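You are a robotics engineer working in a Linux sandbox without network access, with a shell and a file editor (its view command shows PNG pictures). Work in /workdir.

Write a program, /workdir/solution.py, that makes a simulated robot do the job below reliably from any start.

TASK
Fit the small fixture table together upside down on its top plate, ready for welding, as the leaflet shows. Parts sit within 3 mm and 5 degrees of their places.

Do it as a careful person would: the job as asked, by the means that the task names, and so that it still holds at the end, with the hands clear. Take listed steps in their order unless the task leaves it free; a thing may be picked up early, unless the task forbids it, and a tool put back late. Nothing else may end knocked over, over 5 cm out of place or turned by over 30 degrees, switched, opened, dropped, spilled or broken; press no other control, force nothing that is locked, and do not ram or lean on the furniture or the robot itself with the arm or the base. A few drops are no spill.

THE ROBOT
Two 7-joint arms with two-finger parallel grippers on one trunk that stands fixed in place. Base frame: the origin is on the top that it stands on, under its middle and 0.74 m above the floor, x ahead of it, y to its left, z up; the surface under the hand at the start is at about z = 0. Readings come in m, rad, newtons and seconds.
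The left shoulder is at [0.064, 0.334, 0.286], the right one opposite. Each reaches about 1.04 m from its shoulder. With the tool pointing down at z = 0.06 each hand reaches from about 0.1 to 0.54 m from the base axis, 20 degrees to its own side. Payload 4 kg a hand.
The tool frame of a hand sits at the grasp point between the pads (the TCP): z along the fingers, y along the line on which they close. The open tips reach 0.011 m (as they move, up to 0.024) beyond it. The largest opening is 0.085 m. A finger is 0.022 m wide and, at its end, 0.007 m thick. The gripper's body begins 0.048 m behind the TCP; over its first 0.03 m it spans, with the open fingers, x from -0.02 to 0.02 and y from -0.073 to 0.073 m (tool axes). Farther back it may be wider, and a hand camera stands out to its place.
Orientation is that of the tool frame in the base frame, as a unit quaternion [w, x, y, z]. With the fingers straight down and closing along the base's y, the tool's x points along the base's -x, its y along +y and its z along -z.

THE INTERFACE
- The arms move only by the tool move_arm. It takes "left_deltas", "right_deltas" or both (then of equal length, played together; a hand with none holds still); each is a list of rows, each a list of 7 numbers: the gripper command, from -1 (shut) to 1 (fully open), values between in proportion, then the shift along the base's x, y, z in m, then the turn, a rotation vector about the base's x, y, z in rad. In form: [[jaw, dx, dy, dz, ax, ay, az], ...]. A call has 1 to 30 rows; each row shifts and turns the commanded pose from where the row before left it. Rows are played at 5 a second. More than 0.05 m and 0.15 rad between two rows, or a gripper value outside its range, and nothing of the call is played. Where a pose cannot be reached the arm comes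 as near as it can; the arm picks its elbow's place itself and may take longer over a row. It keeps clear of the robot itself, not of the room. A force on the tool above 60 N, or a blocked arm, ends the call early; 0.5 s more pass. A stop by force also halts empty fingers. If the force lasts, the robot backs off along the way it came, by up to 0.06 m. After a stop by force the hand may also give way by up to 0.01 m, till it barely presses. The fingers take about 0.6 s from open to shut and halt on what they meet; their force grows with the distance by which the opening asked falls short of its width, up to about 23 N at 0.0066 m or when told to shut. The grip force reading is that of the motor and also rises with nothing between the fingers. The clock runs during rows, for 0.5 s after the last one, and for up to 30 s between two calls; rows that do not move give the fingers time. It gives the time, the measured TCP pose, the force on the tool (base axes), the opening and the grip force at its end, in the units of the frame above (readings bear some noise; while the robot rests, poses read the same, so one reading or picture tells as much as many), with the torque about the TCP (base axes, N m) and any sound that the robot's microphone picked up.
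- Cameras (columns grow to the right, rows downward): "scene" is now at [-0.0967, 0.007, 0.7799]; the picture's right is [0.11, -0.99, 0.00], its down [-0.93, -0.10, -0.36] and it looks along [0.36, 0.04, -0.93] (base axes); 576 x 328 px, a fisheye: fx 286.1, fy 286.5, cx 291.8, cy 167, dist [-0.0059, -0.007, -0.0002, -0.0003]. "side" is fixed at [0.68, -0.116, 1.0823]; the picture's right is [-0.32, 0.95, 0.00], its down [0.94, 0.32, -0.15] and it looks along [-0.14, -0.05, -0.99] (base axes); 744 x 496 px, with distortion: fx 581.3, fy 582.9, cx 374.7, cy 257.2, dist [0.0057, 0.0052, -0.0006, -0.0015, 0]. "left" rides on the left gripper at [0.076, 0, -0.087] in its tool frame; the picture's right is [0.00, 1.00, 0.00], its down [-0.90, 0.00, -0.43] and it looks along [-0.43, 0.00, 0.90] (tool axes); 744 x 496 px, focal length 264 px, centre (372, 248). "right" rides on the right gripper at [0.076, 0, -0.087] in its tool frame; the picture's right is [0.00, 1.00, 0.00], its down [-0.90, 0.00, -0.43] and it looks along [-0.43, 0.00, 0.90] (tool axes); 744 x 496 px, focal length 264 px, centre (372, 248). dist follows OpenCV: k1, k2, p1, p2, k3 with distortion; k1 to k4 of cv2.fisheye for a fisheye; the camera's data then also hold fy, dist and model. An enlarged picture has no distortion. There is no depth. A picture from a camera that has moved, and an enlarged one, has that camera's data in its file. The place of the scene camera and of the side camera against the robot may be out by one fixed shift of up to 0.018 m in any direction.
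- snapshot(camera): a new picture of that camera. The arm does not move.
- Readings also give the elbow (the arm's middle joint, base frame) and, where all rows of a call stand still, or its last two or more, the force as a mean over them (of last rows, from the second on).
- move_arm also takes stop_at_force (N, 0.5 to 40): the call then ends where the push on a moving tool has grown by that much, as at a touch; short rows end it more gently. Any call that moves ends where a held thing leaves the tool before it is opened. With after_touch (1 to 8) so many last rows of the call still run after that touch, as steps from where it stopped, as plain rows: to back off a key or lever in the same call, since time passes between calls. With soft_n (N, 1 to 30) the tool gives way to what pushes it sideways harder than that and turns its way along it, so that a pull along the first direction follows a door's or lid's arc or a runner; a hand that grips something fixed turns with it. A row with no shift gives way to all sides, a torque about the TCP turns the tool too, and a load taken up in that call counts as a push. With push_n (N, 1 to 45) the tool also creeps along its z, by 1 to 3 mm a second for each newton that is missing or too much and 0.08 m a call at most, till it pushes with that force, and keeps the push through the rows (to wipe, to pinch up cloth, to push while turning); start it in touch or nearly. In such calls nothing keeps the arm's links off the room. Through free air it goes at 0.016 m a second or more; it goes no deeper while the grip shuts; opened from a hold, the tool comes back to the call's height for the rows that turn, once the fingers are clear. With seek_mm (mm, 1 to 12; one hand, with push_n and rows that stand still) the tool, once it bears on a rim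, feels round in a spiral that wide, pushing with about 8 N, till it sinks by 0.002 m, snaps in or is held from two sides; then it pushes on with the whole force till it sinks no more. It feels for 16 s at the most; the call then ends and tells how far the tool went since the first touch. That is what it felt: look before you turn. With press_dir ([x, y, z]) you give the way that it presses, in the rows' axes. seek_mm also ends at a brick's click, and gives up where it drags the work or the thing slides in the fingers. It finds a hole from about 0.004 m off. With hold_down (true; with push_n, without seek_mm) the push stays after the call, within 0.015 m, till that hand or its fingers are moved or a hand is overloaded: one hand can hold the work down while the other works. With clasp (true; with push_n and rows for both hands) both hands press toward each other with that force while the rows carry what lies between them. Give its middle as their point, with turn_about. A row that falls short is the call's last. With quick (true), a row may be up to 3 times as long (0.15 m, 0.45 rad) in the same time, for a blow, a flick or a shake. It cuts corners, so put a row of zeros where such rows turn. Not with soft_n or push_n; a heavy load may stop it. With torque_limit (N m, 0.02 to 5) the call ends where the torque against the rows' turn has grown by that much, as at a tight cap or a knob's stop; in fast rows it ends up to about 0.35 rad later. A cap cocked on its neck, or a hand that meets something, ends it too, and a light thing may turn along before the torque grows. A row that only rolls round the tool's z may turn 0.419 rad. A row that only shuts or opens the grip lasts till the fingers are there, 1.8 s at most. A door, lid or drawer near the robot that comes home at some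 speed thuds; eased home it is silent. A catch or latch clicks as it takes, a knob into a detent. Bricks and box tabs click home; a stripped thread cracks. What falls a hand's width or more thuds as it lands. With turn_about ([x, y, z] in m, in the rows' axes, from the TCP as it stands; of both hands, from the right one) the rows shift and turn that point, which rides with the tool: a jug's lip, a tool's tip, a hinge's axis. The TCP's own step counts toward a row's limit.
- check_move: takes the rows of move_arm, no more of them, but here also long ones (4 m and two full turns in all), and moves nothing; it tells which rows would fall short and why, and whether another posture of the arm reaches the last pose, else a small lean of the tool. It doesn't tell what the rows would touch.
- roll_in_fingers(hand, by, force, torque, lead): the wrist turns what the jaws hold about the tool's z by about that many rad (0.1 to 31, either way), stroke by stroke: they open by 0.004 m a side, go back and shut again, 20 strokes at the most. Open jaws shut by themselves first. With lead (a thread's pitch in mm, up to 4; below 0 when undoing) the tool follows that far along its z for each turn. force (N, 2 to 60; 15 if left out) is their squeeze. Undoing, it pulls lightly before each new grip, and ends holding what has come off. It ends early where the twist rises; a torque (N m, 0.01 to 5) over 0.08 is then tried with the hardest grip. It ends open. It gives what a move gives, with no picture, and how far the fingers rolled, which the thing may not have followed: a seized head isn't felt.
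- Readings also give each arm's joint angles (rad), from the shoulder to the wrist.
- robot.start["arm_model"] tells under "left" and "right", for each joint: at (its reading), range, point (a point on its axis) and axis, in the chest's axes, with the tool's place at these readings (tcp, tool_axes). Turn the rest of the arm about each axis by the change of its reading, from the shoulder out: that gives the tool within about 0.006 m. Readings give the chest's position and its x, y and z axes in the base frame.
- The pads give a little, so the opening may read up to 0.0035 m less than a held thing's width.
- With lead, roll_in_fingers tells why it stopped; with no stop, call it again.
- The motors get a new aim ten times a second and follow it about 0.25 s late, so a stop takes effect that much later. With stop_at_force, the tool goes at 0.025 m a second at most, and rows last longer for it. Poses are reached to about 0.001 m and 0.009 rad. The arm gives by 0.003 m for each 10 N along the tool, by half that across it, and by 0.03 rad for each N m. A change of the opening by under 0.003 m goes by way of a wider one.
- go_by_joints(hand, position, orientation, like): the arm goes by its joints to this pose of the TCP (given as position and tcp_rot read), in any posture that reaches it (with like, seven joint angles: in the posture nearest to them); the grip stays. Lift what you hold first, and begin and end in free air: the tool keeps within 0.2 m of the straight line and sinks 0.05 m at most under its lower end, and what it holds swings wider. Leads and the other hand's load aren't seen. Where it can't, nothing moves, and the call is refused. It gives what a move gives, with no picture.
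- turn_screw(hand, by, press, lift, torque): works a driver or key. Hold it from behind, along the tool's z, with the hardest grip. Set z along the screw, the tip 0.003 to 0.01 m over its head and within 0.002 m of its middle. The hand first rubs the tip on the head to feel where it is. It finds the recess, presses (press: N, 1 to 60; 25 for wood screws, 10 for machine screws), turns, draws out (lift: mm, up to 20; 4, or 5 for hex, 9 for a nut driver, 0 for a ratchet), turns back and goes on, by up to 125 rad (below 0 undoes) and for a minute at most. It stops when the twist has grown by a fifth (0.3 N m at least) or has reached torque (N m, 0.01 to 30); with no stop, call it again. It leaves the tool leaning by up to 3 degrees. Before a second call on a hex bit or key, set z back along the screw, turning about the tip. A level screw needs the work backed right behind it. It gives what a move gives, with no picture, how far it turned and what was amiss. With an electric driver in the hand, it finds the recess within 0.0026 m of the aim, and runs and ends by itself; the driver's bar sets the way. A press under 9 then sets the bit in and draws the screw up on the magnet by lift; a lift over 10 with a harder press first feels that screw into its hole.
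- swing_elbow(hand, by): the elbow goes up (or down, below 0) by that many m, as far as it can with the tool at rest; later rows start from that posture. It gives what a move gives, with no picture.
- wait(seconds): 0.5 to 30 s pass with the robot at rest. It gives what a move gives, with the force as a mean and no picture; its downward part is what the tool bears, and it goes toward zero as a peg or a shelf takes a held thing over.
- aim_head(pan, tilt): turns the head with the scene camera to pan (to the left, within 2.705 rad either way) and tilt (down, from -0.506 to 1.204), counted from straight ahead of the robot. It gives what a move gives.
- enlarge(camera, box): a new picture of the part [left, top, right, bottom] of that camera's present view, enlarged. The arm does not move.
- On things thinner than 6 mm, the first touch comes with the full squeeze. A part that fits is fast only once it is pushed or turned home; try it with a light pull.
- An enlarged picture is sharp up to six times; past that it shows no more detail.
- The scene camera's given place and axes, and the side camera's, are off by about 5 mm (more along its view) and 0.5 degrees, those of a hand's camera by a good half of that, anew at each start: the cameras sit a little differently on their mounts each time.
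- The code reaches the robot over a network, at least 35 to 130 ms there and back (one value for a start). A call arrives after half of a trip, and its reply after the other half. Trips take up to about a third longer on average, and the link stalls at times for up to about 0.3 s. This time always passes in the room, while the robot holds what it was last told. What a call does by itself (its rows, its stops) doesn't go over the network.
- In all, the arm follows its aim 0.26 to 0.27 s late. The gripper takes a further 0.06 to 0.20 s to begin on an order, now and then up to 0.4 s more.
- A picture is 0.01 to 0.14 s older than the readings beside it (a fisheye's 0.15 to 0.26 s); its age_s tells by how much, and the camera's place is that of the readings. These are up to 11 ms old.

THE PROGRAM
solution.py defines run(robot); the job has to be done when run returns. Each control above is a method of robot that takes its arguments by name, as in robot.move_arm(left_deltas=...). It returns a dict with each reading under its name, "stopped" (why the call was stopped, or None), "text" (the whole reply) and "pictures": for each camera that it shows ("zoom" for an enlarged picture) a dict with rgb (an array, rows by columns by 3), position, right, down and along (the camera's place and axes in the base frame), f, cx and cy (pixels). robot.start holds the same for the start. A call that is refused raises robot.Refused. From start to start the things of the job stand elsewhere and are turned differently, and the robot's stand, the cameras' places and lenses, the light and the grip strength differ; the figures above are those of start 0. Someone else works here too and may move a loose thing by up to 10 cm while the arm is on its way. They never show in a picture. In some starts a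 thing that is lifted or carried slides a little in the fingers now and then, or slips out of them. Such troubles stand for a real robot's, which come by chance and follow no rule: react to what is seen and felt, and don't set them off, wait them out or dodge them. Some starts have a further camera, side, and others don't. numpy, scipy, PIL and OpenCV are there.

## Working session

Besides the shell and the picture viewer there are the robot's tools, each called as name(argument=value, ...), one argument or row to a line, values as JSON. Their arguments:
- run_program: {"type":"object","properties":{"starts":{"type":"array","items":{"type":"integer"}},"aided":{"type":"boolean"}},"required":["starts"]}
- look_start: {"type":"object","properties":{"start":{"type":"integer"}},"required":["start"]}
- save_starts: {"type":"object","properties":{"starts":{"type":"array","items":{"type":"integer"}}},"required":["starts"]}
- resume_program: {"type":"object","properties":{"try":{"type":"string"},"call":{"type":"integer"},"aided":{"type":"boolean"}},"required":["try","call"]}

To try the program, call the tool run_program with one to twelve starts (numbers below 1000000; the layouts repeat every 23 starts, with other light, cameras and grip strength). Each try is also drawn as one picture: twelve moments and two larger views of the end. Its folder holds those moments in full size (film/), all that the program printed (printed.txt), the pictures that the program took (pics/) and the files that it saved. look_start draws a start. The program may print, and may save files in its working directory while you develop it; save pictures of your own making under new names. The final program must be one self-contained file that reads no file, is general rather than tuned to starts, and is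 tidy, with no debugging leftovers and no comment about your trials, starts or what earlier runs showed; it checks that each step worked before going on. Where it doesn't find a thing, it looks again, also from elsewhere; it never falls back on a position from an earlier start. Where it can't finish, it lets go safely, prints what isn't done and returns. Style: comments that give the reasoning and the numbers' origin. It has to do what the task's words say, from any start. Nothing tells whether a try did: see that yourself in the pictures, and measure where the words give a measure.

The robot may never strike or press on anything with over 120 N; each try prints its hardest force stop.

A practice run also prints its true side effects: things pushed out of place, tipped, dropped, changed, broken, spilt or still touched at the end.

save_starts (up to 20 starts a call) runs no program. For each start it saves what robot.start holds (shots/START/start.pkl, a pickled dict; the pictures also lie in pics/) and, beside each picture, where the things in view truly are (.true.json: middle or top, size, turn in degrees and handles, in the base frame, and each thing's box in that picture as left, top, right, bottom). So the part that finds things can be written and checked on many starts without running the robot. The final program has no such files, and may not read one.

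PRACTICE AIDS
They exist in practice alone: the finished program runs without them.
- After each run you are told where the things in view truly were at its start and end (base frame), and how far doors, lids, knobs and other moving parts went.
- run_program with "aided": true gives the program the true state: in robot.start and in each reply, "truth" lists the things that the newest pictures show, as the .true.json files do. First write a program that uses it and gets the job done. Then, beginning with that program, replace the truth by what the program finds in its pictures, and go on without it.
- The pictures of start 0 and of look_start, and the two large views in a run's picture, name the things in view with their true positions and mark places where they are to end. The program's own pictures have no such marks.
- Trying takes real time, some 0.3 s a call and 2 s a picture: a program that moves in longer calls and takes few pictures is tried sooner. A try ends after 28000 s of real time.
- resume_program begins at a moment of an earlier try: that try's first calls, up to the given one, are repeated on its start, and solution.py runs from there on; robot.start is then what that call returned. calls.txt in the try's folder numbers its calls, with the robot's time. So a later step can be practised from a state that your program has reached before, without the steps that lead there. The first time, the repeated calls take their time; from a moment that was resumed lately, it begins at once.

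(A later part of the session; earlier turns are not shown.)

```bash
cd /workdir; cat dev/s/10_geom.py dev/s/30_arm.py
```

```text
import functools
import itertools
from collections import namedtuple

import cv2
import numpy as np
from scipy.ndimage import gaussian_filter1d, map_coordinates
from scipy.optimize import linprog, minimize
from scipy.spatial.transform import Rotation

# ---------------------------------------------------------------- poses

UP = np.array([0.0, 0.0, 1.0])


def unit(v):
    v = np.asarray(v, float)
    return v / (np.linalg.norm(v, axis=-1, keepdims=True) + 1e-12)


def turn(v):
    return cv2.Rodrigues(np.array(v, float))[0]


def rotvec(R):
    return Rotation.from_matrix(R).as_rotvec()


def wrap(angle):
    return (angle + np.pi) % (2 * np.pi) - np.pi


def heading(angle):
    return np.array([np.cos(angle), np.sin(angle), 0.0])


def bearing(v):
    return np.arctan2(v[1], v[0])


def at_height(p, z):
    return np.array([p[0], p[1], z])


class Pose:
    """A place p and axes R (columns); a @ b chains two poses, a(points) maps points."""

    def __init__(self, p=(0, 0, 0), R=np.eye(3)):
        self.p, self.R = np.array(p, float), np.array(R, float)

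    def __matmul__(self, other):
        return Pose(self(other.p), self.R @ other.R)

    def __call__(self, points):
        return np.asarray(points) @ self.R.T + self.p

    def __add__(self, shift):
        return Pose(self.p + shift, self.R)

    def inverse(self):
        return Pose(-self.p @ self.R, self.R.T)

    def nudged(self, x):
        """Shifted by x[:3] and turned by x[3:], both in its own axes."""
        return self @ Pose(x[:3], turn(x[3:]))


def level(p, yaw):
    return Pose(p, turn(yaw * UP))


def rolled(angle, about_z=0.0):
    """A turn about the line along x at that height."""
    return Pose(about_z * UP, turn((angle, 0, 0))) @ Pose(-about_z * UP)


ENDWISE = (Pose(), level((0, 0, 0), np.pi))     # every part is the same when turned end for end


# ---------------------------------------------------------------- the parts

class Shape:
    """A solid made of boxes (x0, x1, y0, y1, z0, z1), with points along its edges.

    Own axes: x along the part, y through it, z up as it is to stand; origin in its middle.
    """

    def __init__(self, name, colour, boxes):
        self.name, self.colour = name, colour
        self.boxes = np.array(boxes, float).reshape(-1, 3, 2)
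        self.low, self.high = self.boxes[..., 0].min(0), self.boxes[..., 1].max(0)
        self.corners = np.array([corner for box in self.boxes for corner in itertools.product(*box)])
        rows = []
        for box, axis in itertools.product(self.boxes, range(3)):
            i, j = (axis + 1) % 3, (axis + 2) % 3
            count = max(3, round(np.ptp(box[axis]) / 0.005))
            for a, b, t in itertools.product((0, 1), (0, 1), (np.arange(count) + 0.5) / count):
                point = np.empty(3)
                point[[axis, i, j]] = box[axis, 0] + t * np.ptp(box[axis]), box[i, a], box[j, b]
                rows.append((point, (2 * a - 1) * np.eye(3)[i], (2 * b - 1) * np.eye(3)[j]))
        rows = np.array(rows)
        # Where another box carries one of the two faces on, the edge is only a seam.
        step = 1e-4 * (rows[:, 1] - rows[:, 2])
        real = (self.distance(rows[:, 0] + step) > 0) & (self.distance(rows[:, 0] - step) > 0)
        self.edges = rows[real]         # point, and the normals of the two faces that meet there
        self.skin = rows[real, 0]

    def distance(self, points):
        gap = np.maximum(self.boxes[..., 0] - points[:, None], points[:, None] - self.boxes[..., 1])
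        return np.linalg.norm(np.maximum(gap, 0), axis=2).min(1)


def rib_shape(name, length, tab_at, notches_at, notched_top):
    """4 mm sheet, 36 mm high on two tabs of 22 x 4 mm; notches of 5 x 18 mm."""
    cuts = sorted([-length / 2, length / 2]
                  + [s * n + d for n in notches_at for s in (-1, 1) for d in (-0.0025, 0.0025)])
    plain, notched = ((-0.016, 0.002), (0.002, 0.02))[::1 if notched_top else -1]
    outline = ([(cuts[0], cuts[-1], *plain)] + [(a, b, *notched) for a, b in zip(cuts[::2], cuts[1::2])]
               + [(s * tab_at - 0.011, s * tab_at + 0.011, -0.02, -0.016) for s in (-1, 1)])
    shape = Shape(name, 'steel', [(a, b, -0.002, 0.002, c, d) for a, b, c, d in outline])
    # The mouth of each notch is chamfered by 2 mm, so its corners lie that far off.
    x, _, z = shape.edges[:, 0].T
    off = x - np.sign(x) * np.where(np.abs(x) < np.mean(notches_at), *notches_at)
    depth = np.abs(z - (0.02 if notched_top else -0.016))
    mouth = np.abs(off) < 0.0046 - np.minimum(depth, 0.0022)
    corner = mouth & (depth < 1e-6) & (np.abs(shape.edges[:, 1:, 0]).sum(1) > 0)
    shape.edges[corner, 0, 0] += 0.002 * np.sign(off[corner])
    shape.edges = shape.edges[corner | ~mouth]
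    return shape


LONG_AT = (0.0565, 0.092)       # inner and outer long ribs, from the plate's middle
SHORT_AT = (0.1015, 0.137)      # inner and outer short ribs
LONG = rib_shape('long rib', 0.296, 0.060, SHORT_AT, True)
SHORT = rib_shape('short rib', 0.206, 0.026, LONG_AT, False)
FRAME = Shape('leg frame', 'red', [(-0.0971, 0.0971, -0.015, 0.015, 0.0275, 0.0575)]
              + [(s * 0.07425 - 0.015, s * 0.07425 + 0.015, -0.015, 0.015, -0.0575, 0.0275) for s in (-1, 1)])


def row_shape(rib):
    """Four ribs as they stand in a full rack."""
    row = Shape(rib.name, rib.colour, [box + [[0], [y], [0]] for y in SLOTS for box in rib.boxes])
    row.edges = np.concatenate([rib.edges + np.outer((1, 0, 0), (0, y, 0)) for y in SLOTS])
    return row


def plate_shape():
    """Only the top face's rims: slots of 23 x 5 mm for the tabs, and eight holes of 16 mm."""
    shape = Shape('plate', 'steel', [(-0.15, 0.15, -0.105, 0.105, -0.0025, 0.0025)])
    rows = [row for row in shape.edges if row[1:, 2].sum() > 0]
    slots = ([(0.060, y, 0.0115, 0.0025) for y in LONG_AT] + [(x, 0.026, 0.0025, 0.0115) for x in SHORT_AT])
    for signs in itertools.product((-1, 1), (-1, 1), (1,)):
        for (x, y, a, b), side in itertools.product(slots, (-1, 1)):
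            for t in np.linspace(-1, 1, 9 if a > b else 3)[1:-1]:
                rows.append(np.array([(x + t * a, y + side * b, 0.0025), UP, (0, -side, 0)]) * signs)
            for t in np.linspace(-1, 1, 9 if b > a else 3)[1:-1]:
                rows.append(np.array([(x + side * a, y + t * b, 0.0025), UP, (-side, 0, 0)]) * signs)
        for x, angle in itertools.product((0.025, 0.075), np.arange(20) * np.pi / 10):
            rows.append(np.array([0.008 * heading(angle) + (x, 0.025, 0.0025), UP, -heading(angle)]) * signs)
    shape.edges = np.array(rows)
    return shape


def rack_shape(comb_at):
    """Two combs, 18 mm high and with four slots 45 mm apart, joined by two low rails."""
    teeth = [(-0.0865, -0.0705), (-0.0645, -0.0255), (-0.0195, 0.0195), (0.0255, 0.0645), (0.0705, 0.0865)]
    return Shape('rack', 'brown',
                 [(x - 0.006, x + 0.006, *tooth, 0, COMB_TOP) for x in (-comb_at, comb_at) for tooth in teeth]
                 + [(-comb_at, comb_at, y - 0.006, y + 0.006, 0, 0.008) for y in (-0.0805, 0.0805)])


def tip_length(width):
    """How far the fingertips reach beyond the TCP: 24 mm shut, 11 mm open, along an arc."""
    return 0.024 - 0.013 * (width / 0.085) ** 2


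@functools.cache
def hand_shape(width):
    """The hand in tool axes at that opening: pads, their two links, body, camera and wrist."""
    half, body = width / 2, 0.066 + 0.007 * width / 0.085
    finger = [(0.011, half + 0.007, -0.012, tip_length(width)), (0.014, half + 0.016, -0.03, -0.012),
              (0.018, min(body, half + 0.04), -0.048, -0.03)]
    return Shape('hand', 'black',
                 [(-x, x, *sorted((s * half, s * y)), a, b) for x, y, a, b in finger for s in (-1, 1)]
                 + [(-0.02, 0.02, -body, body, -0.078, -0.048), (0.02, 0.11, -0.03, 0.03, -0.12, -0.07),
                    (-0.045, 0.045, -0.045, 0.045, -0.36, -0.078)])


COMB_TOP = 0.018
SLOTS = 0.045 * np.array([-1.5, -0.5, 0.5, 1.5])
PLATE = plate_shape()
RACK = {LONG: rack_shape(0.0885), SHORT: rack_shape(0.074)}
ROW = {LONG: row_shape(LONG), SHORT: row_shape(SHORT)}
# The leaflet is an A3 sheet that leans on an easel: points round its rim, and a stack of boxes round both.
CORNERS = np.array([(-0.21, -0.095, 0), (0.21, -0.095, 0), (0.21, 0.04, 0.265), (-0.21, 0.04, 0.265)])
SHEET = np.linspace(CORNERS, np.roll(CORNERS, -1, 0), 16, endpoint=False, axis=1).reshape(-1, 3)
LEAFLET = Shape('leaflet', 'steel', [(-0.21, 0.21, -0.097 + 0.51 * z, 0.097 - 0.15 * z, z, z + 0.0166)
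                                     for z in 0.0166 * np.arange(16)])
COLUMN = Shape('column', 'white', [(-0.047, 0.047, -0.047, 0.047, 0, 0.33)])    # under a shoulder
POST = Shape('post', 'black', [(-0.018, 0.018, -0.018, 0.018, 0, 0.7)])         # under the head


class Thing:
    """A shape at a pose in the base frame."""

    def __init__(self, shape, pose):
        self.shape, self.pose = shape, pose

    def points(self):
        return self.pose(self.shape.skin)

    def bounds(self):
        corners = self.pose(self.shape.corners)
        return corners.min(0), corners.max(0)

    def gap(self, other, enough=0.03):
        """The least distance between the two things, if it is less than enough."""
        for a, b in ((self, other), (other, self)):
            into, low, high = a.pose.inverse() @ b.pose, a.shape.low - enough, a.shape.high + enough
            corners = into(b.shape.corners)
            if (corners.min(0) > high).any() or (corners.max(0) < low).any():
                break
            points = into(b.shape.skin)
            enough = a.shape.distance(points[((points > low) & (points < high)).all(1)]).min(initial=enough)
        return enough

    def meets(self, starts, ends):
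        """For each straight way, the share of it that lies before this thing; 1 if it passes clear."""
        into = self.pose.inverse()
        start = into(starts)
        ray = into(ends) - start
        ray[np.abs(ray) < 1e-9] = 1e-9
        cross = (self.shape.boxes - start[:, None, :, None]) / ray[:, None, :, None]
        enter, leave = cross.min(3).max(2), cross.max(3).min(2)
        return np.where((enter < leave) & (leave > 0), enter, 1).min(1, initial=1)


def in_line(a, b, within):
    """Whether two long things at these poses would take up the same ground."""
    along, across = b.R[:, 0] @ (a.p - b.p), np.cross(b.R[:, 0], a.p - b.p)[2]
    return abs(along) < 0.1 and abs(across) < within and abs(a.R[:, 0] @ b.R[:, 0]) > 0.95
# ---------------------------------------------------------------- the arm

# The hand camera's mount, from the robot's description: place, then right, down and along.
CAMERA = Pose((0.076, 0, -0.087), np.array([(0, 1, 0), (-0.9028, 0, -0.4301), (-0.4301, 0, 0.9028)]).T)
UPPER, FORE, WRIST = 0.4209, 0.3144, 0.3095     # upper arm, forearm, and wrist's centre to TCP
SPAN = (0.267, 0.721)       # shoulder to wrist with the elbow a little inside its limits
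BEND = 1.9                  # the same for the angle between forearm and hand
RECLINE = 0.2               # how far the upper arm may lean back: what is behind the robot is not seen
TWIST = 2.0                 # hand's turn from the arm's plane that leaves the last joint room to spare
SHUT, OPEN = -1.0, 1.0


def jaw_for(width):
    return width / 0.0425 - 1


def down(yaw, lean=0.0):
    """Fingers down with the camera's side toward yaw; lean swings the tips toward that side."""
    c, s = np.cos(yaw), np.sin(yaw)
    return np.array([[c, s, 0], [s, -c, 0], [0, 0, -1.0]]) @ turn((0, lean, 0))


def yaw_of(R):
    """The yaw from which the least tilt leads to this hand orientation."""
    return np.arctan2(R[0, 1] + R[1, 0], R[0, 0] - R[1, 1])


class Arm:
    """Moves one hand by absolute poses, and keeps track of the pose last commanded (aim)."""

    def __init__(self, robot, side):
        self.robot, self.side = robot, side
        model = robot.start['arm_model'][side]
        chest = Pose(robot.start['chest position'], np.transpose(robot.start['chest axes']))
        self.zero, self.limits = np.array(model['at']), np.transpose(model['range'])
        self.points, self.axes = chest(model['point']), unit(np.array(model['axis']) @ chest.R.T)
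        self.tool = chest @ Pose(model['tcp'], Rotation.from_matrix(np.transpose(model['tool_axes'])).as_matrix())
        self.shoulder = at_height(self.points[0], self.points[1, 2])
        self.jaw, self.correction = OPEN, np.zeros(6)
        self.fence = None       # a pose whose +y side the wrist keeps out of
        self.take(robot.start)
        self.aim = self.pose

    def take(self, reply):
        w, x, y, z = reply[self.side + '_tcp_rot']
        self.pose = Pose(reply[self.side + '_position'], Rotation.from_quat([x, y, z, w]).as_matrix())
        self.elbow, self.force = np.array(reply[self.side + '_elbow']), np.array(reply[self.side + '_contact_force'])
        self.opening, self.stopped = reply[self.side + '_opening'], reply.get('stopped')

    def view(self):
        self.robot.wait(seconds=0.5)        # a picture is older than its camera's data: let the arm settle
        picture = self.robot.snapshot(camera=self.side)['pictures'][self.side]
        return View(picture, self.correction, self.opening)

    # -- postures

    def forward(self, angles):
        """The tool's pose at these joint angles, and each joint's point and axis."""
        chain, points, axes = Pose(), [], []
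        for point, axis, angle in zip(self.points, self.axes, angles - self.zero):
            points.append(chain(point))
            axes.append(chain.R @ axis)
            chain = chain @ Pose(point, turn(angle * axis)) @ Pose(-point)
        return chain @ self.tool, np.array(points), np.array(axes)

    def elbow_up(self, goal):
        """Joint angles for the pose with the upper arm untwisted (damped least squares)."""
        free, solutions = [0, 1, 3, 4, 5, 6], []
        for roll in (-2, 0, 2):
            angles = np.array([self.azimuth(goal.p) * np.sign(self.axes[0, 2]), 0.5, 0, 1.4, 0, 1.2, roll])
            for _ in range(50):
                pose, points, axes = self.forward(angles)
                miss = np.r_[goal.p - pose.p, 0.3 * rotvec(goal.R @ pose.R.T)]
                slopes = np.hstack([np.cross(axes, pose.p - points), 0.3 * axes])[free].T
                step = slopes.T @ np.linalg.solve(slopes @ slopes.T + 2e-4 * np.eye(6), miss)
                angles[free] += step / max(1, np.abs(step).max() / 0.4)
                angles = np.clip(angles, self.limits[0] + 0.02, self.limits[1] - 0.02)
            solutions.append((np.linalg.norm(miss), list(angles)))
        return min(solutions)[1]

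    def by_joints(self, angles):
        pose = self.forward(np.array(angles))[0]
        x, y, z, w = Rotation.from_matrix(pose.R).as_quat().tolist()
        self.take(self.robot.go_by_joints(hand=self.side, position=pose.p.tolist(), orientation=[w, x, y, z],
                                          like=[float(a) for a in angles]))
        self.aim = self.pose

    def park(self):
        """Upper arm upright and the hand high: out of the head's view and of the other arm's way."""
        self.by_joints([-0.15 * np.sign(self.shoulder[1] * self.axes[0, 2]), 0.02, 0, 1.0, 0, 0.7, 0])

    def raise_elbow(self):
        """The elbow drifts round the line from shoulder to wrist; swung far out it could meet a wall."""
        line, out = unit(self.pose((0, 0, -WRIST)) - self.shoulder), self.elbow - self.shoulder
        out = out - line * (line @ out)
        drop = np.linalg.norm(out) * np.hypot(line[0], line[1]) - out[2]
        if drop > 0.025:
            self.take(self.robot.swing_elbow(hand=self.side, by=float(drop)))

    # -- reach

    def azimuth(self, p):
        return bearing(p - self.shoulder)

    def reaches(self, pose):
        """Whether the arm takes the pose with its elbow up and its wrist neither over nor behind the shoulder."""
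        wrist = pose.p - WRIST * pose.R[:, 2]
        line = wrist - self.shoulder
        span, out = np.linalg.norm(line), np.hypot(line[0], line[1])
        nearest = span if line[2] > 0 else out      # a wrist below the shoulder has to be able to rise past it
        if (nearest < SPAN[0] or span > SPAN[1] or out < 0.12 or line[0] < -0.6 * out
                or (self.fence and (wrist - self.fence.p) @ self.fence.R[:, 1] > 0)):
            return False
        slope = np.arctan2(line[2], out)
        upper = slope + np.arccos((span ** 2 + UPPER ** 2 - FORE ** 2) / (2 * span * UPPER))
        fore = slope - np.arccos((span ** 2 + FORE ** 2 - UPPER ** 2) / (2 * span * FORE))
        bend = (np.cos(fore) * heading(bearing(line)) + np.sin(fore) * UP) @ pose.R[:, 2]
        return upper < np.pi / 2 + RECLINE and bend > np.cos(BEND)

    def twist(self, pose):
        return wrap(yaw_of(pose.R) - self.azimuth(pose((0, 0, -WRIST))))

    def within_reach(self, pose, about=None):
        """The pose, tilted about its TCP (or another point) as little as brings it within reach."""
        about = pose.p if about is None else about
        axis = unit(np.cross(UP, about - self.shoulder))
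        for angle, sign in itertools.product(np.arange(0, 0.8, 0.01), (1, -1)):
            tilted = Pose(about, turn(sign * angle * axis)) @ (pose + -about)
            if self.reaches(tilted):
                return tilted
        return pose

    def facing(self, target, yaw, lean, distance, above):
        """The hand's pose that shows the target from that distance, above the picture's middle by that tangent."""
        pose = Pose(target, down(yaw, lean)) @ Pose(-CAMERA((0, -above * distance, distance)))
        return self.within_reach(pose, target)

    # -- moves

    def move(self, poses, step=0.049, **options):
        """Straight from pose to pose in rows of at most step; tells whether it ran to the end."""
        rows = []
        for pose in poses:
            change = np.r_[pose.p - self.aim.p, rotvec(pose.R @ self.aim.R.T)]
            count = int(np.ceil(max(1, np.linalg.norm(change[:3]) / step, np.linalg.norm(change[3:]) / 0.149)))
            rows += [[float(self.jaw), *(change / count).tolist()]] * count
            self.aim = pose
        for first in range(0, len(rows), 30):
            self.take(self.robot.move_arm(**{self.side + '_deltas': rows[first:first + 30]}, **options))
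            if self.stopped:
                self.aim = self.pose
                return False
        if 'push_n' in options:         # the push moves the commanded height by itself
            self.aim = Pose(at_height(self.aim.p, self.pose.p[2]), self.aim.R)
        return True

    def rise_to(self, height):
        self.move([self.within_reach(Pose(at_height(self.aim.p, max(height, self.aim.p[2])), self.aim.R))], step=0.02)

    def grip(self, jaw):
        self.jaw = jaw
        self.move([self.aim])

    def feel(self, pose, force=5):
        """Goes slowly toward the pose; tells whether it touched something on the way."""
        return not self.move([pose], step=0.005, stop_at_force=force)

    def rub(self, point, push):
        """Slides the hand level to over the point at 5 mm a second, pressing down with push."""
        self.move([Pose(at_height(point, self.aim.p[2]), self.aim.R)], step=0.001, push_n=push, press_dir=[0, 0, -1])

    def own_up(self):
        """Takes the measured pose as the commanded one, so that the next move makes up for the
        difference. Only after a slow move: a fast one leaves a lag that goes by itself."""
        self.aim = self.pose

    def legs(self, goal, height, via):
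        """Lists of poses: up to the height, across by the points via (turning over the last), down to the goal.

        The yaw is counted from the arm's plane, so the hand never turns through its last joint's stop.
        """
        def state(pose):
            yaw, azimuth = yaw_of(pose.R), self.azimuth(pose((0, 0, -WRIST)))
            return np.r_[pose.p, azimuth + wrap(yaw - azimuth), rotvec(down(yaw).T @ pose.R)]

        first, last = state(self.aim), state(goal)
        way = [first, first.copy(), last.copy(), last]
        for middle in way[1:3]:
            middle[2] = max(middle[2], height)
        stages = [(point, first[3]) for point in via] + [(point, last[3]) for point in via[-1:]]
        way[2:2] = [np.r_[point[:2], height, yaw, (first[4:] + last[4:]) / 2] for point, yaw in stages]
        legs = []
        for a, b in zip(way, way[1:]):
            count = np.ceil(max(np.linalg.norm(b[:3] - a[:3]) / 0.044, np.linalg.norm(b[3:] - a[3:]) / 0.13, 1))
            legs.append([self.within_reach(Pose(x[:3], down(x[3]) @ turn(x[4:])))
                         for x in np.linspace(a, b, 3 * int(count) + 1)])
        return legs

    def follow(self, legs):
        """Every third pose makes a row. Each leg's first row stands still, so that no corner is cut."""
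        legs = [leg for leg in legs if not (np.allclose(leg[0].p, leg[-1].p) and np.allclose(leg[0].R, leg[-1].R))]
        self.move([pose for leg in legs for pose in leg[::3]][1:] or [self.aim])

    def astray(self):
        return (np.linalg.norm(self.pose.p - self.aim.p) > 0.012
                or np.linalg.norm(rotvec(self.pose.R @ self.aim.R.T)) > 0.08)
```

```bash
cd /workdir; cat dev/s/40_plan.py
```

```text
# ---------------------------------------------------------------- planning

# The leaflet's steps 2 to 6: each part's place in the plate's axes. Seated ribs have their tabs
# 4 mm deep in the 5 mm plate; the frames stand on it, between the inner and the outer short rib.
PLACES = ([(LONG, level((0, s * y, 0.0185), 0)) for y in LONG_AT for s in (-1, 1)]
          + [(SHORT, level((s * x, 0, 0.0185), np.pi / 2)) for x in SHORT_AT for s in (-1, 1)]
          + [(FRAME, level((s * np.mean(SHORT_AT), 0, 0.06), np.pi / 2)) for s in (-1, 1)])
STANDS = {LONG: 0.024, SHORT: 0.024, FRAME: 0.0575}     # height of the middle, in a rack or on the bench
MIDDLE = {LONG: 0.002, SHORT: 0.002, FRAME: 0.0425}     # the middle of the bar that is gripped, in own axes
# The TCP in the part's axes: 31 mm of a rib and all of a frame's bar lie between the pads. On ribs
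# it is 8 mm toward the camera, whose weight then rests on the part's middle.
GRIP = {LONG: (0.008, 0, 0.013), SHORT: (0.008, 0, 0.013), FRAME: (0, 0, 0.0455)}
WIDE = {LONG: 0.021, SHORT: 0.021, FRAME: 0.051}        # opening to come down over a part
SLACK = 0.035       # a part that slides farther than this in the fingers has left them
SPARE = (0.0012, 0.0006, 0.0001)    # room round the hand: the arm's own error; less where nothing else is left
RUN_UP = 0.045      # the last of the way to a grip goes straight along the fingers
# What the hand fills above a rib while it takes or fits it, in the rib's axes.
HEADROOM = Shape('headroom', None, [(-0.05, 0.05, -0.068, 0.068, 0.06, 0.2)])

# kind: 'top', 'side' or 'face'; pose: the part as it will lie between the pads; tool: the TCP in
# its axes; start: the TCP before the fingers shut, with the opening width.
Grip = namedtuple('Grip', 'kind cost pose tool start width')
Plan = namedtuple('Plan', 'part grip goal')


def lies_flat(part):
    return abs(part.pose.R[2, 1]) > 0.5


def same_place(a, b):
    return np.linalg.norm(a.p - b.p) < 0.004 and abs(a.R[:, 0] @ b.R[:, 0]) > 0.998 and abs(a.R[2, 2] - b.R[2, 2]) < 0.3


def spine_of(part):
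    """Points along the middle of the part's bar."""
    return part.pose(np.linspace(-1, 1, 60)[:, None] * (part.shape.high[0], 0, 0) + MIDDLE[part.shape] * UP)


class Scene:
    """What is known of the bench, and the choice of grips, ways and places on it."""

    def __init__(self, arm, plate):
        self.arm, self.plate = arm, plate
        self.loose, self.fitted = [], {}        # parts yet to fit; parts fitted, by their index in PLACES
        self.racks = {}
        self.fixed = [Thing(COLUMN, Pose(arm.shoulder * (1, s, 0))) for s in (-1, 1)] + [Thing(POST, Pose())]
        self.ground = []                        # the views that show where the bench is bare
        self.misses = []                        # the kind of each grip that missed a fallen part, and the part's pose
        self.spare = SPARE[0]

    def parts(self, shape=None):
        return [part for part in (*self.loose, *self.fitted.values()) if shape in (None, part.shape)]

    def things(self, *but):
        return [thing for thing in (self.plate, *self.parts(), *self.racks.values(), *self.fixed) if thing not in but]

    def missing(self, shape):
        return sum(kind is shape for kind, _ in PLACES) - len(self.parts(shape))

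    def forget(self, part):
        self.loose = [other for other in self.loose if other is not part]
        self.fitted = {index: other for index, other in self.fitted.items() if other is not part}

    def place(self, index):
        return self.plate.pose @ PLACES[index][1]

    def slots(self, shape):
        return [self.racks[shape].pose @ Pose((0, y, STANDS[shape])) for y in SLOTS]

    def stands(self, part):
        """Whether a frame stands on the bench, or a rib in its rack (where it has 9 degrees of play)."""
        height, (pitch, _, upright) = part.pose.p[2], part.pose.R[2]
        if abs(height - STANDS[part.shape]) > 0.002 or abs(pitch) > 0.02 or upright < 0.975:
            return False
        return part.shape is FRAME or any(in_line(part.pose, slot, 0.006) for slot in self.slots(part.shape))

    def buried(self, part):
        """Whether a third of the part's spine would be inside the bench or another thing."""
        spine = spine_of(part)
        inside = [other.shape.distance(other.pose.inverse()(spine)) == 0 for other in self.things(part)
                  if other not in self.fixed]
        return np.mean(np.any([spine[:, 2] < 0, *inside], axis=0)) > 0.33

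    def covered(self, part):
        spine = spine_of(part)
        return any(other.meets(spine, spine + UP).min() < 1 for other in self.loose if other is not part)

    def settle(self, part):
        """Lays a part that is on its side onto what is under it, if that moves no point by over 4 mm.

        The pictures give its height and roll less well than the fingertips need them. It rests in that
        plane, of all that clear its supports, which is the lowest at its middle.
        """
        shape, pose = part.shape, part.pose
        side = np.sign(pose.R[2, 1])
        face = np.array([(x, -side * shape.high[1], z) for (x0, x1), _, (z0, z1) in shape.boxes
                         for x in np.arange(x0 + 0.0015, x1, 0.003) for z in np.linspace(z0 + 0.0015, z1 - 0.0015, 6)])
        above = pose(face) + 0.004 * UP
        free = np.min([other.meets(above, above * (1, 1, 0)) for other in self.things(part)], axis=0)
        terms = np.column_stack([np.ones(len(face)), face[:, 0], face[:, 2]])
        gaps = np.where(free > 0, free, 1) * above[:, 2] - 0.004        # what starts inside a thing is beside it
        sink = linprog([-1, 0, -MIDDLE[shape]], A_ub=terms, b_ub=gaps, bounds=(None, None)).x
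        if sink is not None and np.abs(terms @ sink).max() < 0.004:
            part.pose = (pose + -sink[0] * UP).nudged([0, 0, 0, side * sink[2], 0, -side * sink[1]])

    def room(self, thing, *but, enough=0.03):
        """The least gap between the thing and all else. Tall things get 4 mm more: they meet the
        hand's body and wrist, whose places are less sure than the fingers'."""
        gaps = [thing.gap(other, enough + 0.004) - 0.004 * (other.shape in (FRAME, LEAFLET))
                for other in self.things(*but)]
        return min(thing.bounds()[0][2], *gaps)

    def hand_fits(self, width, pose, *but):
        """Whether the hand can come to the pose along its fingers."""
        return all(self.room(Thing(hand_shape(width), pose @ Pose(-back * UP)), *but, enough=0.002) > self.spare
                   for back in np.linspace(0, RUN_UP, 4))

    # -- ways

    def route(self, goal, load, floor):
        """The lowest way for the hand that passes everything by 10 mm; failing that, the roomiest.

        load is the held part in tool axes, or None. It is taken to hang as low as a slide could leave it,
        and may be turned over the plate, where its ends have the most room. What is too tall to be
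        passed over is passed by way of the plate.
        """
        arm, hand = self.arm, hand_shape(round(max(self.arm.opening, 0.0425 * (self.arm.jaw + 1)), 3))
        vias = [[]]
        if load and abs(wrap(yaw_of(goal.R) - yaw_of(arm.aim.R))) > 0.3:
            along = heading(yaw_of(arm.aim.R))
            points = [self.plate.pose((0, y, 0)) for y in (0, -0.03, 0.03)]
            vias += [[p] for p in points] + [[arm.aim.p + along * (along @ (p - arm.aim.p)), p] for p in points]
        best, found, heights = 0.001, None, np.arange(max(floor, min(arm.aim.p[2], goal.p[2])), 0.45, 0.015)
        for height, via in [*itertools.product(heights, vias), *itertools.product(heights, [[self.plate.pose.p]])]:
            legs, gap = arm.legs(goal, height, via), 0.01
            for pose in itertools.chain(*legs[1:-1]):
                gap = min(gap, self.room(Thing(hand, pose), enough=0.01))
                if load:
                    gap = min(gap, self.room(Thing(load.shape, pose @ load.pose + (0.01 - SLACK) * UP), enough=0.01))
                if gap <= best:
                    break
            else:
                best, found = gap + 1e-4, legs
                if best > 0.01:
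                    break
        return found

    # -- grips

    def top_grips(self, part):
        """Grips on the two faces, from the top edge.

        A lean in the part's plane keeps the pads flat on it and brings near and far places within reach.
        A rib may also be tipped by the shutting fingers: within its play if it stands in the rack, and by
        up to 40 degrees if it lies with its top edge free, so that one finger gets under it.
        """
        shape, pose, pivot = part.shape, part.pose, -0.016
        leans, tips, racked = np.arange(-0.4, 0.41, 0.05), [0], shape is not FRAME and self.stands(part)
        if racked:
            pivot, tips = COMB_TOP - 0.003 - STANDS[shape], np.arange(-0.15, 0.151, 0.01)
            pose = level(pose((0, 0, pivot)), bearing(pose.R[:, 0])) + -pivot * UP
        elif shape is not FRAME:
            leans, tips = leans[::2], np.arange(-0.7, 0.71, 0.1)
        for end, lean, tip in itertools.product(ENDWISE, leans, tips):
            tipped = pose @ end @ rolled(tip, pivot)
            # A steep scoop is 6 mm shallower, or the lower finger would meet the bench under the rack.
            tool = Pose(GRIP[shape], down(0, lean)) + 0.006 * (abs(tip) > 0.45) * UP
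            width = round(WIDE[shape] + 0.013 * abs(tip), 3)
            edge = (tipped.inverse() @ part.pose)((0, 0, shape.high[2]))[1]
            aside = np.sign(edge) * max(0, abs(edge) - (width / 2 - shape.high[1] - 0.002))
            cost = 2 * abs(lean) + 10 * abs(tip) + 20 * max(0, abs(tip) - 0.12) * racked
            yield Grip('top', cost, tipped, tool, tipped @ (tool + (0, aside, 0)), width)

    def side_grips(self, part):
        """Grips across the bar of a part that lies on its side; on a rib only the fingertips get hold."""
        shape = part.shape
        if shape is FRAME:
            sizes, tips, shifts = ((0.051, 0.025), (0.041, 0.024), (0.041, 0.015)), 0.2, (0, -0.025, 0.025)
        else:       # the shifts stay clear of the tabs
            sizes, tips, shifts = ((0.044, 0.002), (0.041, 0.002)), 0.1, (0, -0.03, 0.03) if shape is LONG else (0,)
        leans, tips = np.arange(-3, 4) / 10, np.arange(-2, 3) * tips
        for end, (rank, (width, bite)), lean, tip, shift in itertools.product(ENDWISE, enumerate(sizes), leans, tips, shifts):
            tipped = part.pose @ end @ rolled(tip, MIDDLE[shape])
            side = np.sign(tipped.R[2, 1])
            tool = Pose((shift, side * (shape.high[1] - bite + tip_length(width)), MIDDLE[shape]),
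                        turn((-side * np.pi / 2, 0, 0)) @ down(0, lean))
            cost = 6 * abs(lean) + 10 * abs(tip) + 40 * abs(shift) + 1.2 * rank
            yield Grip('side', cost, tipped, tool, tipped @ tool, width)

    def face_grips(self, rib):
        """The two fingertips 4 mm over a flat rib's face, and 50 mm apart along it so that it keeps its bearing."""
        for end, lean, shift in itertools.product(ENDWISE, np.arange(-5, 6) / 10, (0, -0.008, 0.008)):
            pose = rib.pose @ end
            side = np.sign(pose.R[2, 1])
            tip = Pose((0, 0.006 * side, MIDDLE[rib.shape] + shift),
                       turn((-side * np.pi / 2, 0, 0)) @ down(np.pi / 2, lean))
            tool = tip @ Pose((0.011 * np.sign(lean), 0, -tip_length(0.05)))     # leaning, its lower edge touches
            yield Grip('face', 6 * abs(lean) + 100 * abs(shift), pose, tool, pose @ tool, 0.05)

    def grips(self, part, kind):
        return {'top': self.top_grips, 'side': self.side_grips, 'face': self.face_grips}[kind](part)

    def can_take(self, part, grip, *but):
        """Whether the hand gets to the grip, at most 56 degrees from upright, without touching anything.
        What has missed twice is not tried again."""
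        return (grip.start.R[2, 2] < -0.56 and self.arm.reaches(grip.start)
                and sum(kind == grip.kind and same_place(pose, part.pose) for kind, pose in self.misses) < 2
                and self.arm.reaches(grip.pose @ grip.tool + 0.02 * UP)
                and self.hand_fits(grip.width, grip.start, part, *but)
                and Thing(hand_shape(grip.width), grip.start).gap(part, 0.002) > 0.001)

    def plan(self, part, grips, goals, *but):
        """The first of the goals that one of the grips can take the part to, with the easiest such grip."""
        arm, grips = self.arm, sorted(grips, key=lambda grip: grip.cost)
        grips = list(itertools.dropwhile(lambda grip: not self.can_take(part, grip, *but), grips))
        can_take = functools.cache(lambda k: self.can_take(part, grips[k], *but))
        for goal in goals if grips else ():
            options = []
            for (k, grip), end in itertools.product(enumerate(grips), ENDWISE):
                put = goal @ end @ grip.tool
                if put.R[2, 2] < 0.05 and arm.reaches(put) and arm.reaches(put + 0.04 * UP):
                    twists = np.abs([arm.twist(grip.start), arm.twist(put), arm.twist(Pose(put.p, grip.start.R))])
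                    options.append((grip.cost + 0.1 * twists.sum() + 5 * max(0, twists.max() - TWIST), k, goal @ end))
            for _, k, end in sorted(options, key=lambda option: option[0]):
                if can_take(k) and self.hand_fits(grips[k].width, end @ grips[k].tool, part, *but):
                    return Plan(part, grips[k], end)
        return None

    # -- places

    def lying_on(self, part, pose):
        """The other loose parts that are at that pose of the part, or over it."""
        return [other for other in self.loose if other is not part
                and any(Thing(part.shape, pose + rise * UP).gap(other, 0.002) < 0.001 for rise in np.arange(4) * 0.02)]

    def in_the_way(self, thing, margin):
        """Whether the thing is where the hand will be for one of the ribs that are left."""
        poses = [self.place(index) for index, (shape, _) in enumerate(PLACES)
                 if index not in self.fitted and shape is not FRAME]
        poses += [part.pose for part in self.loose if part.shape is not FRAME]
        return any(Thing(HEADROOM, pose).gap(thing) < margin for pose in poses)

    def spots(self, part, *but):
        """Poses in which a frame can stand, or a rib lie, on bare bench and in nobody's way; the nearest first.
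        A long rib also has room along the plate's middle."""
        stance = Pose(STANDS[FRAME] * UP) if part.shape is FRAME else Pose(0.002 * UP) @ rolled(np.pi / 2)
        on_plate = Thing(part.shape, self.plate.pose @ Pose(PLATE.high[2] * UP) @ stance)
        if part.shape is LONG and all(on_plate.gap(other) > 0.02 for other in self.things(part, self.plate, *but)):
            yield on_plate.pose
        steps, base = np.arange(-0.45, 0.451, 0.015), bearing(self.plate.pose.R[:, 0])
        x, y, yaw = (grid.ravel() for grid in np.meshgrid(steps, steps, base + np.arange(6) * np.pi / 6))
        middle = np.column_stack([part.pose.p[0] + x, part.pose.p[1] + y, np.zeros(len(x))])
        along, across = (np.column_stack([np.cos(a), np.sin(a), np.zeros(len(a))]) for a in (yaw, yaw + np.pi / 2))
        keep = np.argsort(np.hypot(x, y) + 0.015 * np.abs(wrap(2 * (yaw - bearing(part.pose.R[:, 0])))))
        for a, b in itertools.product((-1.03, -0.5, 0.5, 1.03), (-0.032, 0.032)):       # all round its foot
            points = middle[keep] + a * part.shape.high[0] * along[keep] + b * across[keep]
            keep = keep[np.any([view.shows(points) & (view.read(view.wood, view.project(points)) > 0.5)
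                                for view in self.ground], axis=0)]
        for k in keep:
            spot = Thing(part.shape, level(middle[k], yaw[k]) @ stance)
            if (self.arm.reaches(Pose(spot.pose(GRIP[part.shape]), down(0))) and not self.in_the_way(spot, 0.014)
                    and all(spot.gap(other) > 0.02 for other in self.things(part, *but))):
                yield spot.pose

    def homes(self, part):
        """Where a part can wait upright: a frame on the bench, a rib in its rack next to the others."""
        if part.shape is FRAME:
            return self.spots(part)
        slots = [slot for slot in self.slots(part.shape) if not self.lying_on(part, slot)]
        return sorted(slots, key=lambda slot: -np.linalg.norm(slot.p - self.plate.pose.p))

    def beds(self, rib, goal, *but):
        """Poses in which a rib can lie flat on a rack's combs and be scooped up from there."""
        for rack, y, way, side in itertools.product(self.racks.values(), (0, 0.022, 0.04, 0.05), (-1, 1), (-1, 1)):
            bed = Thing(rib.shape, rack.pose @ Pose((0, way * y, COMB_TOP + 0.002)) @ rolled(side * np.pi / 2))
            if (all(bed.gap(other) > 0.009 for other in self.things(rib, rack, *but))
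                    and self.plan(bed, self.top_grips(bed), [goal], rib, *but)):
                yield bed.pose

    def drags(self, rib, *but):
        """The straight ways, as lists of poses, along which a flat rib can be dragged.

        3 mm higher, it is clear of what it lies on but not of the plate's rim or a rail.
        """
        def free(pose):
            return all(Thing(rib.shape, pose + 0.003 * UP).gap(other, 0.001) > 0 for other in self.things(rib, *but))

        along = heading(bearing(rib.pose.R[:, 0]))
        for side, slant in itertools.product((-1, 1), (0, -2, 2)):
            way = side * np.cross(UP, along) + slant * along
            yield list(itertools.takewhile(free, (rib.pose + far * way for far in np.arange(0.004, 0.06, 0.002))))

    def clearings(self, rib, *but):
        """Poses to which a flat rib can be dragged so that the fingers get at both its edges.

        Along each way the middle of the first good stretch is taken; long stretches come first.
        """
        def good(pose):
            moved = Thing(rib.shape, pose)
            return any(self.can_take(moved, grip, rib, *but) for grip in self.side_grips(moved) if grip.cost < 3)

        stretches = [list(itertools.islice(filter(good, way), 7)) for way in self.drags(rib, *but)]
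        stretches = sorted(filter(None, stretches),
                           key=lambda stretch: (-min(len(stretch), 5), np.linalg.norm(stretch[0].p - rib.pose.p)))
        return [stretch[len(stretch) // 2] for stretch in stretches]

    # -- what to do next

    def plan_aside(self, part, *reserved):
        """A plan to get a part out of the way, and clear of the reserved things: upright if it can be, else flat."""
        def clear(poses):
            return (pose for pose in poses if not same_place(pose, part.pose)
                    and all(Thing(part.shape, pose).gap(thing) > 0.02 for thing in reserved))

        plan = self.plan(part, self.top_grips(part), clear(self.homes(part)))
        if plan or not lies_flat(part):
            return plan
        return self.plan(part, self.side_grips(part), clear(self.spots(part)))

    def plan_toward(self, part, goal, *but):
        """A plan to take the part to the goal, or else a step toward a lie in which its top can be gripped."""
        blocking = [other for other in self.lying_on(part, goal) if other not in but]
        plan = self.plan(part, self.top_grips(part), [goal], *but, *blocking)
        if plan or not lies_flat(part):
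            return None if blocking else plan
        if part.shape is FRAME:
            return self.plan(part, self.side_grips(part), self.spots(part, *but), *but)
        if not any(self.can_take(part, grip, *but) for grip in self.side_grips(part)):
            return self.plan(part, self.face_grips(part), self.clearings(part, *but), *but)
        plan = self.plan(part, self.side_grips(part), self.beds(part, goal, *but), *but)
        # While the racks have no room for a bed it waits, but not where the work would box it in.
        if not plan and any(part.gap(other) < 0.002 for other in (self.plate, *self.parts()) if other is not part):
            plan = self.plan(part, self.side_grips(part), self.spots(part, *but), *but)
        return plan if plan and not same_place(plan.goal, part.pose) else None

    def next_plan(self, index):
        """The next move toward filling that place."""
        shape, goal = PLACES[index][0], self.place(index)
        for frame in self.loose if shape is not FRAME else ():
            if frame.shape is FRAME and (not self.stands(frame) or self.in_the_way(frame, 0.006)):
                plan = self.plan_aside(frame)
                if plan:
                    return plan

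        def order(part):        # uncovered parts first, of those the fallen ones, then the nearest
            return self.covered(part), self.stands(part), np.linalg.norm(part.pose.p - self.plate.pose.p)

        parts = sorted((part for part in self.loose if part.shape is shape), key=order)
        for part in parts:
            plan = self.plan_toward(part, goal)
            if plan:
                return plan
        # Another part may lie on the place, or too close for the fingers: then that one has to go first.
        movable = self.loose + [part for part in self.fitted.values() if part.shape is shape]
        for part, other in itertools.product(parts, movable):
            near = other is not part and (part.gap(other, 0.1) < 0.1 or Thing(shape, goal).gap(other, 0.1) < 0.1)
            wish = near and self.plan_toward(part, goal, other)
            if wish:
                hand = hand_shape(wish.grip.width)
                plan = self.plan_aside(other, Thing(shape, wish.goal), Thing(hand, wish.grip.start),
                                       Thing(hand, wish.goal @ wish.grip.tool))
                if plan:
                    return plan
        # The last resort is to drag a fallen rib as far as it goes, toward the plate: it will lie differently then.
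        for rib in self.loose:
            if rib.shape is not FRAME and lies_flat(rib):
                ends = sorted((way[-1] for way in self.drags(rib) if len(way) > 5),
                              key=lambda end: np.linalg.norm(end.p - self.plate.pose.p))
                plan = self.plan(rib, self.face_grips(rib), ends)
                if plan:
                    return plan
        return None
```

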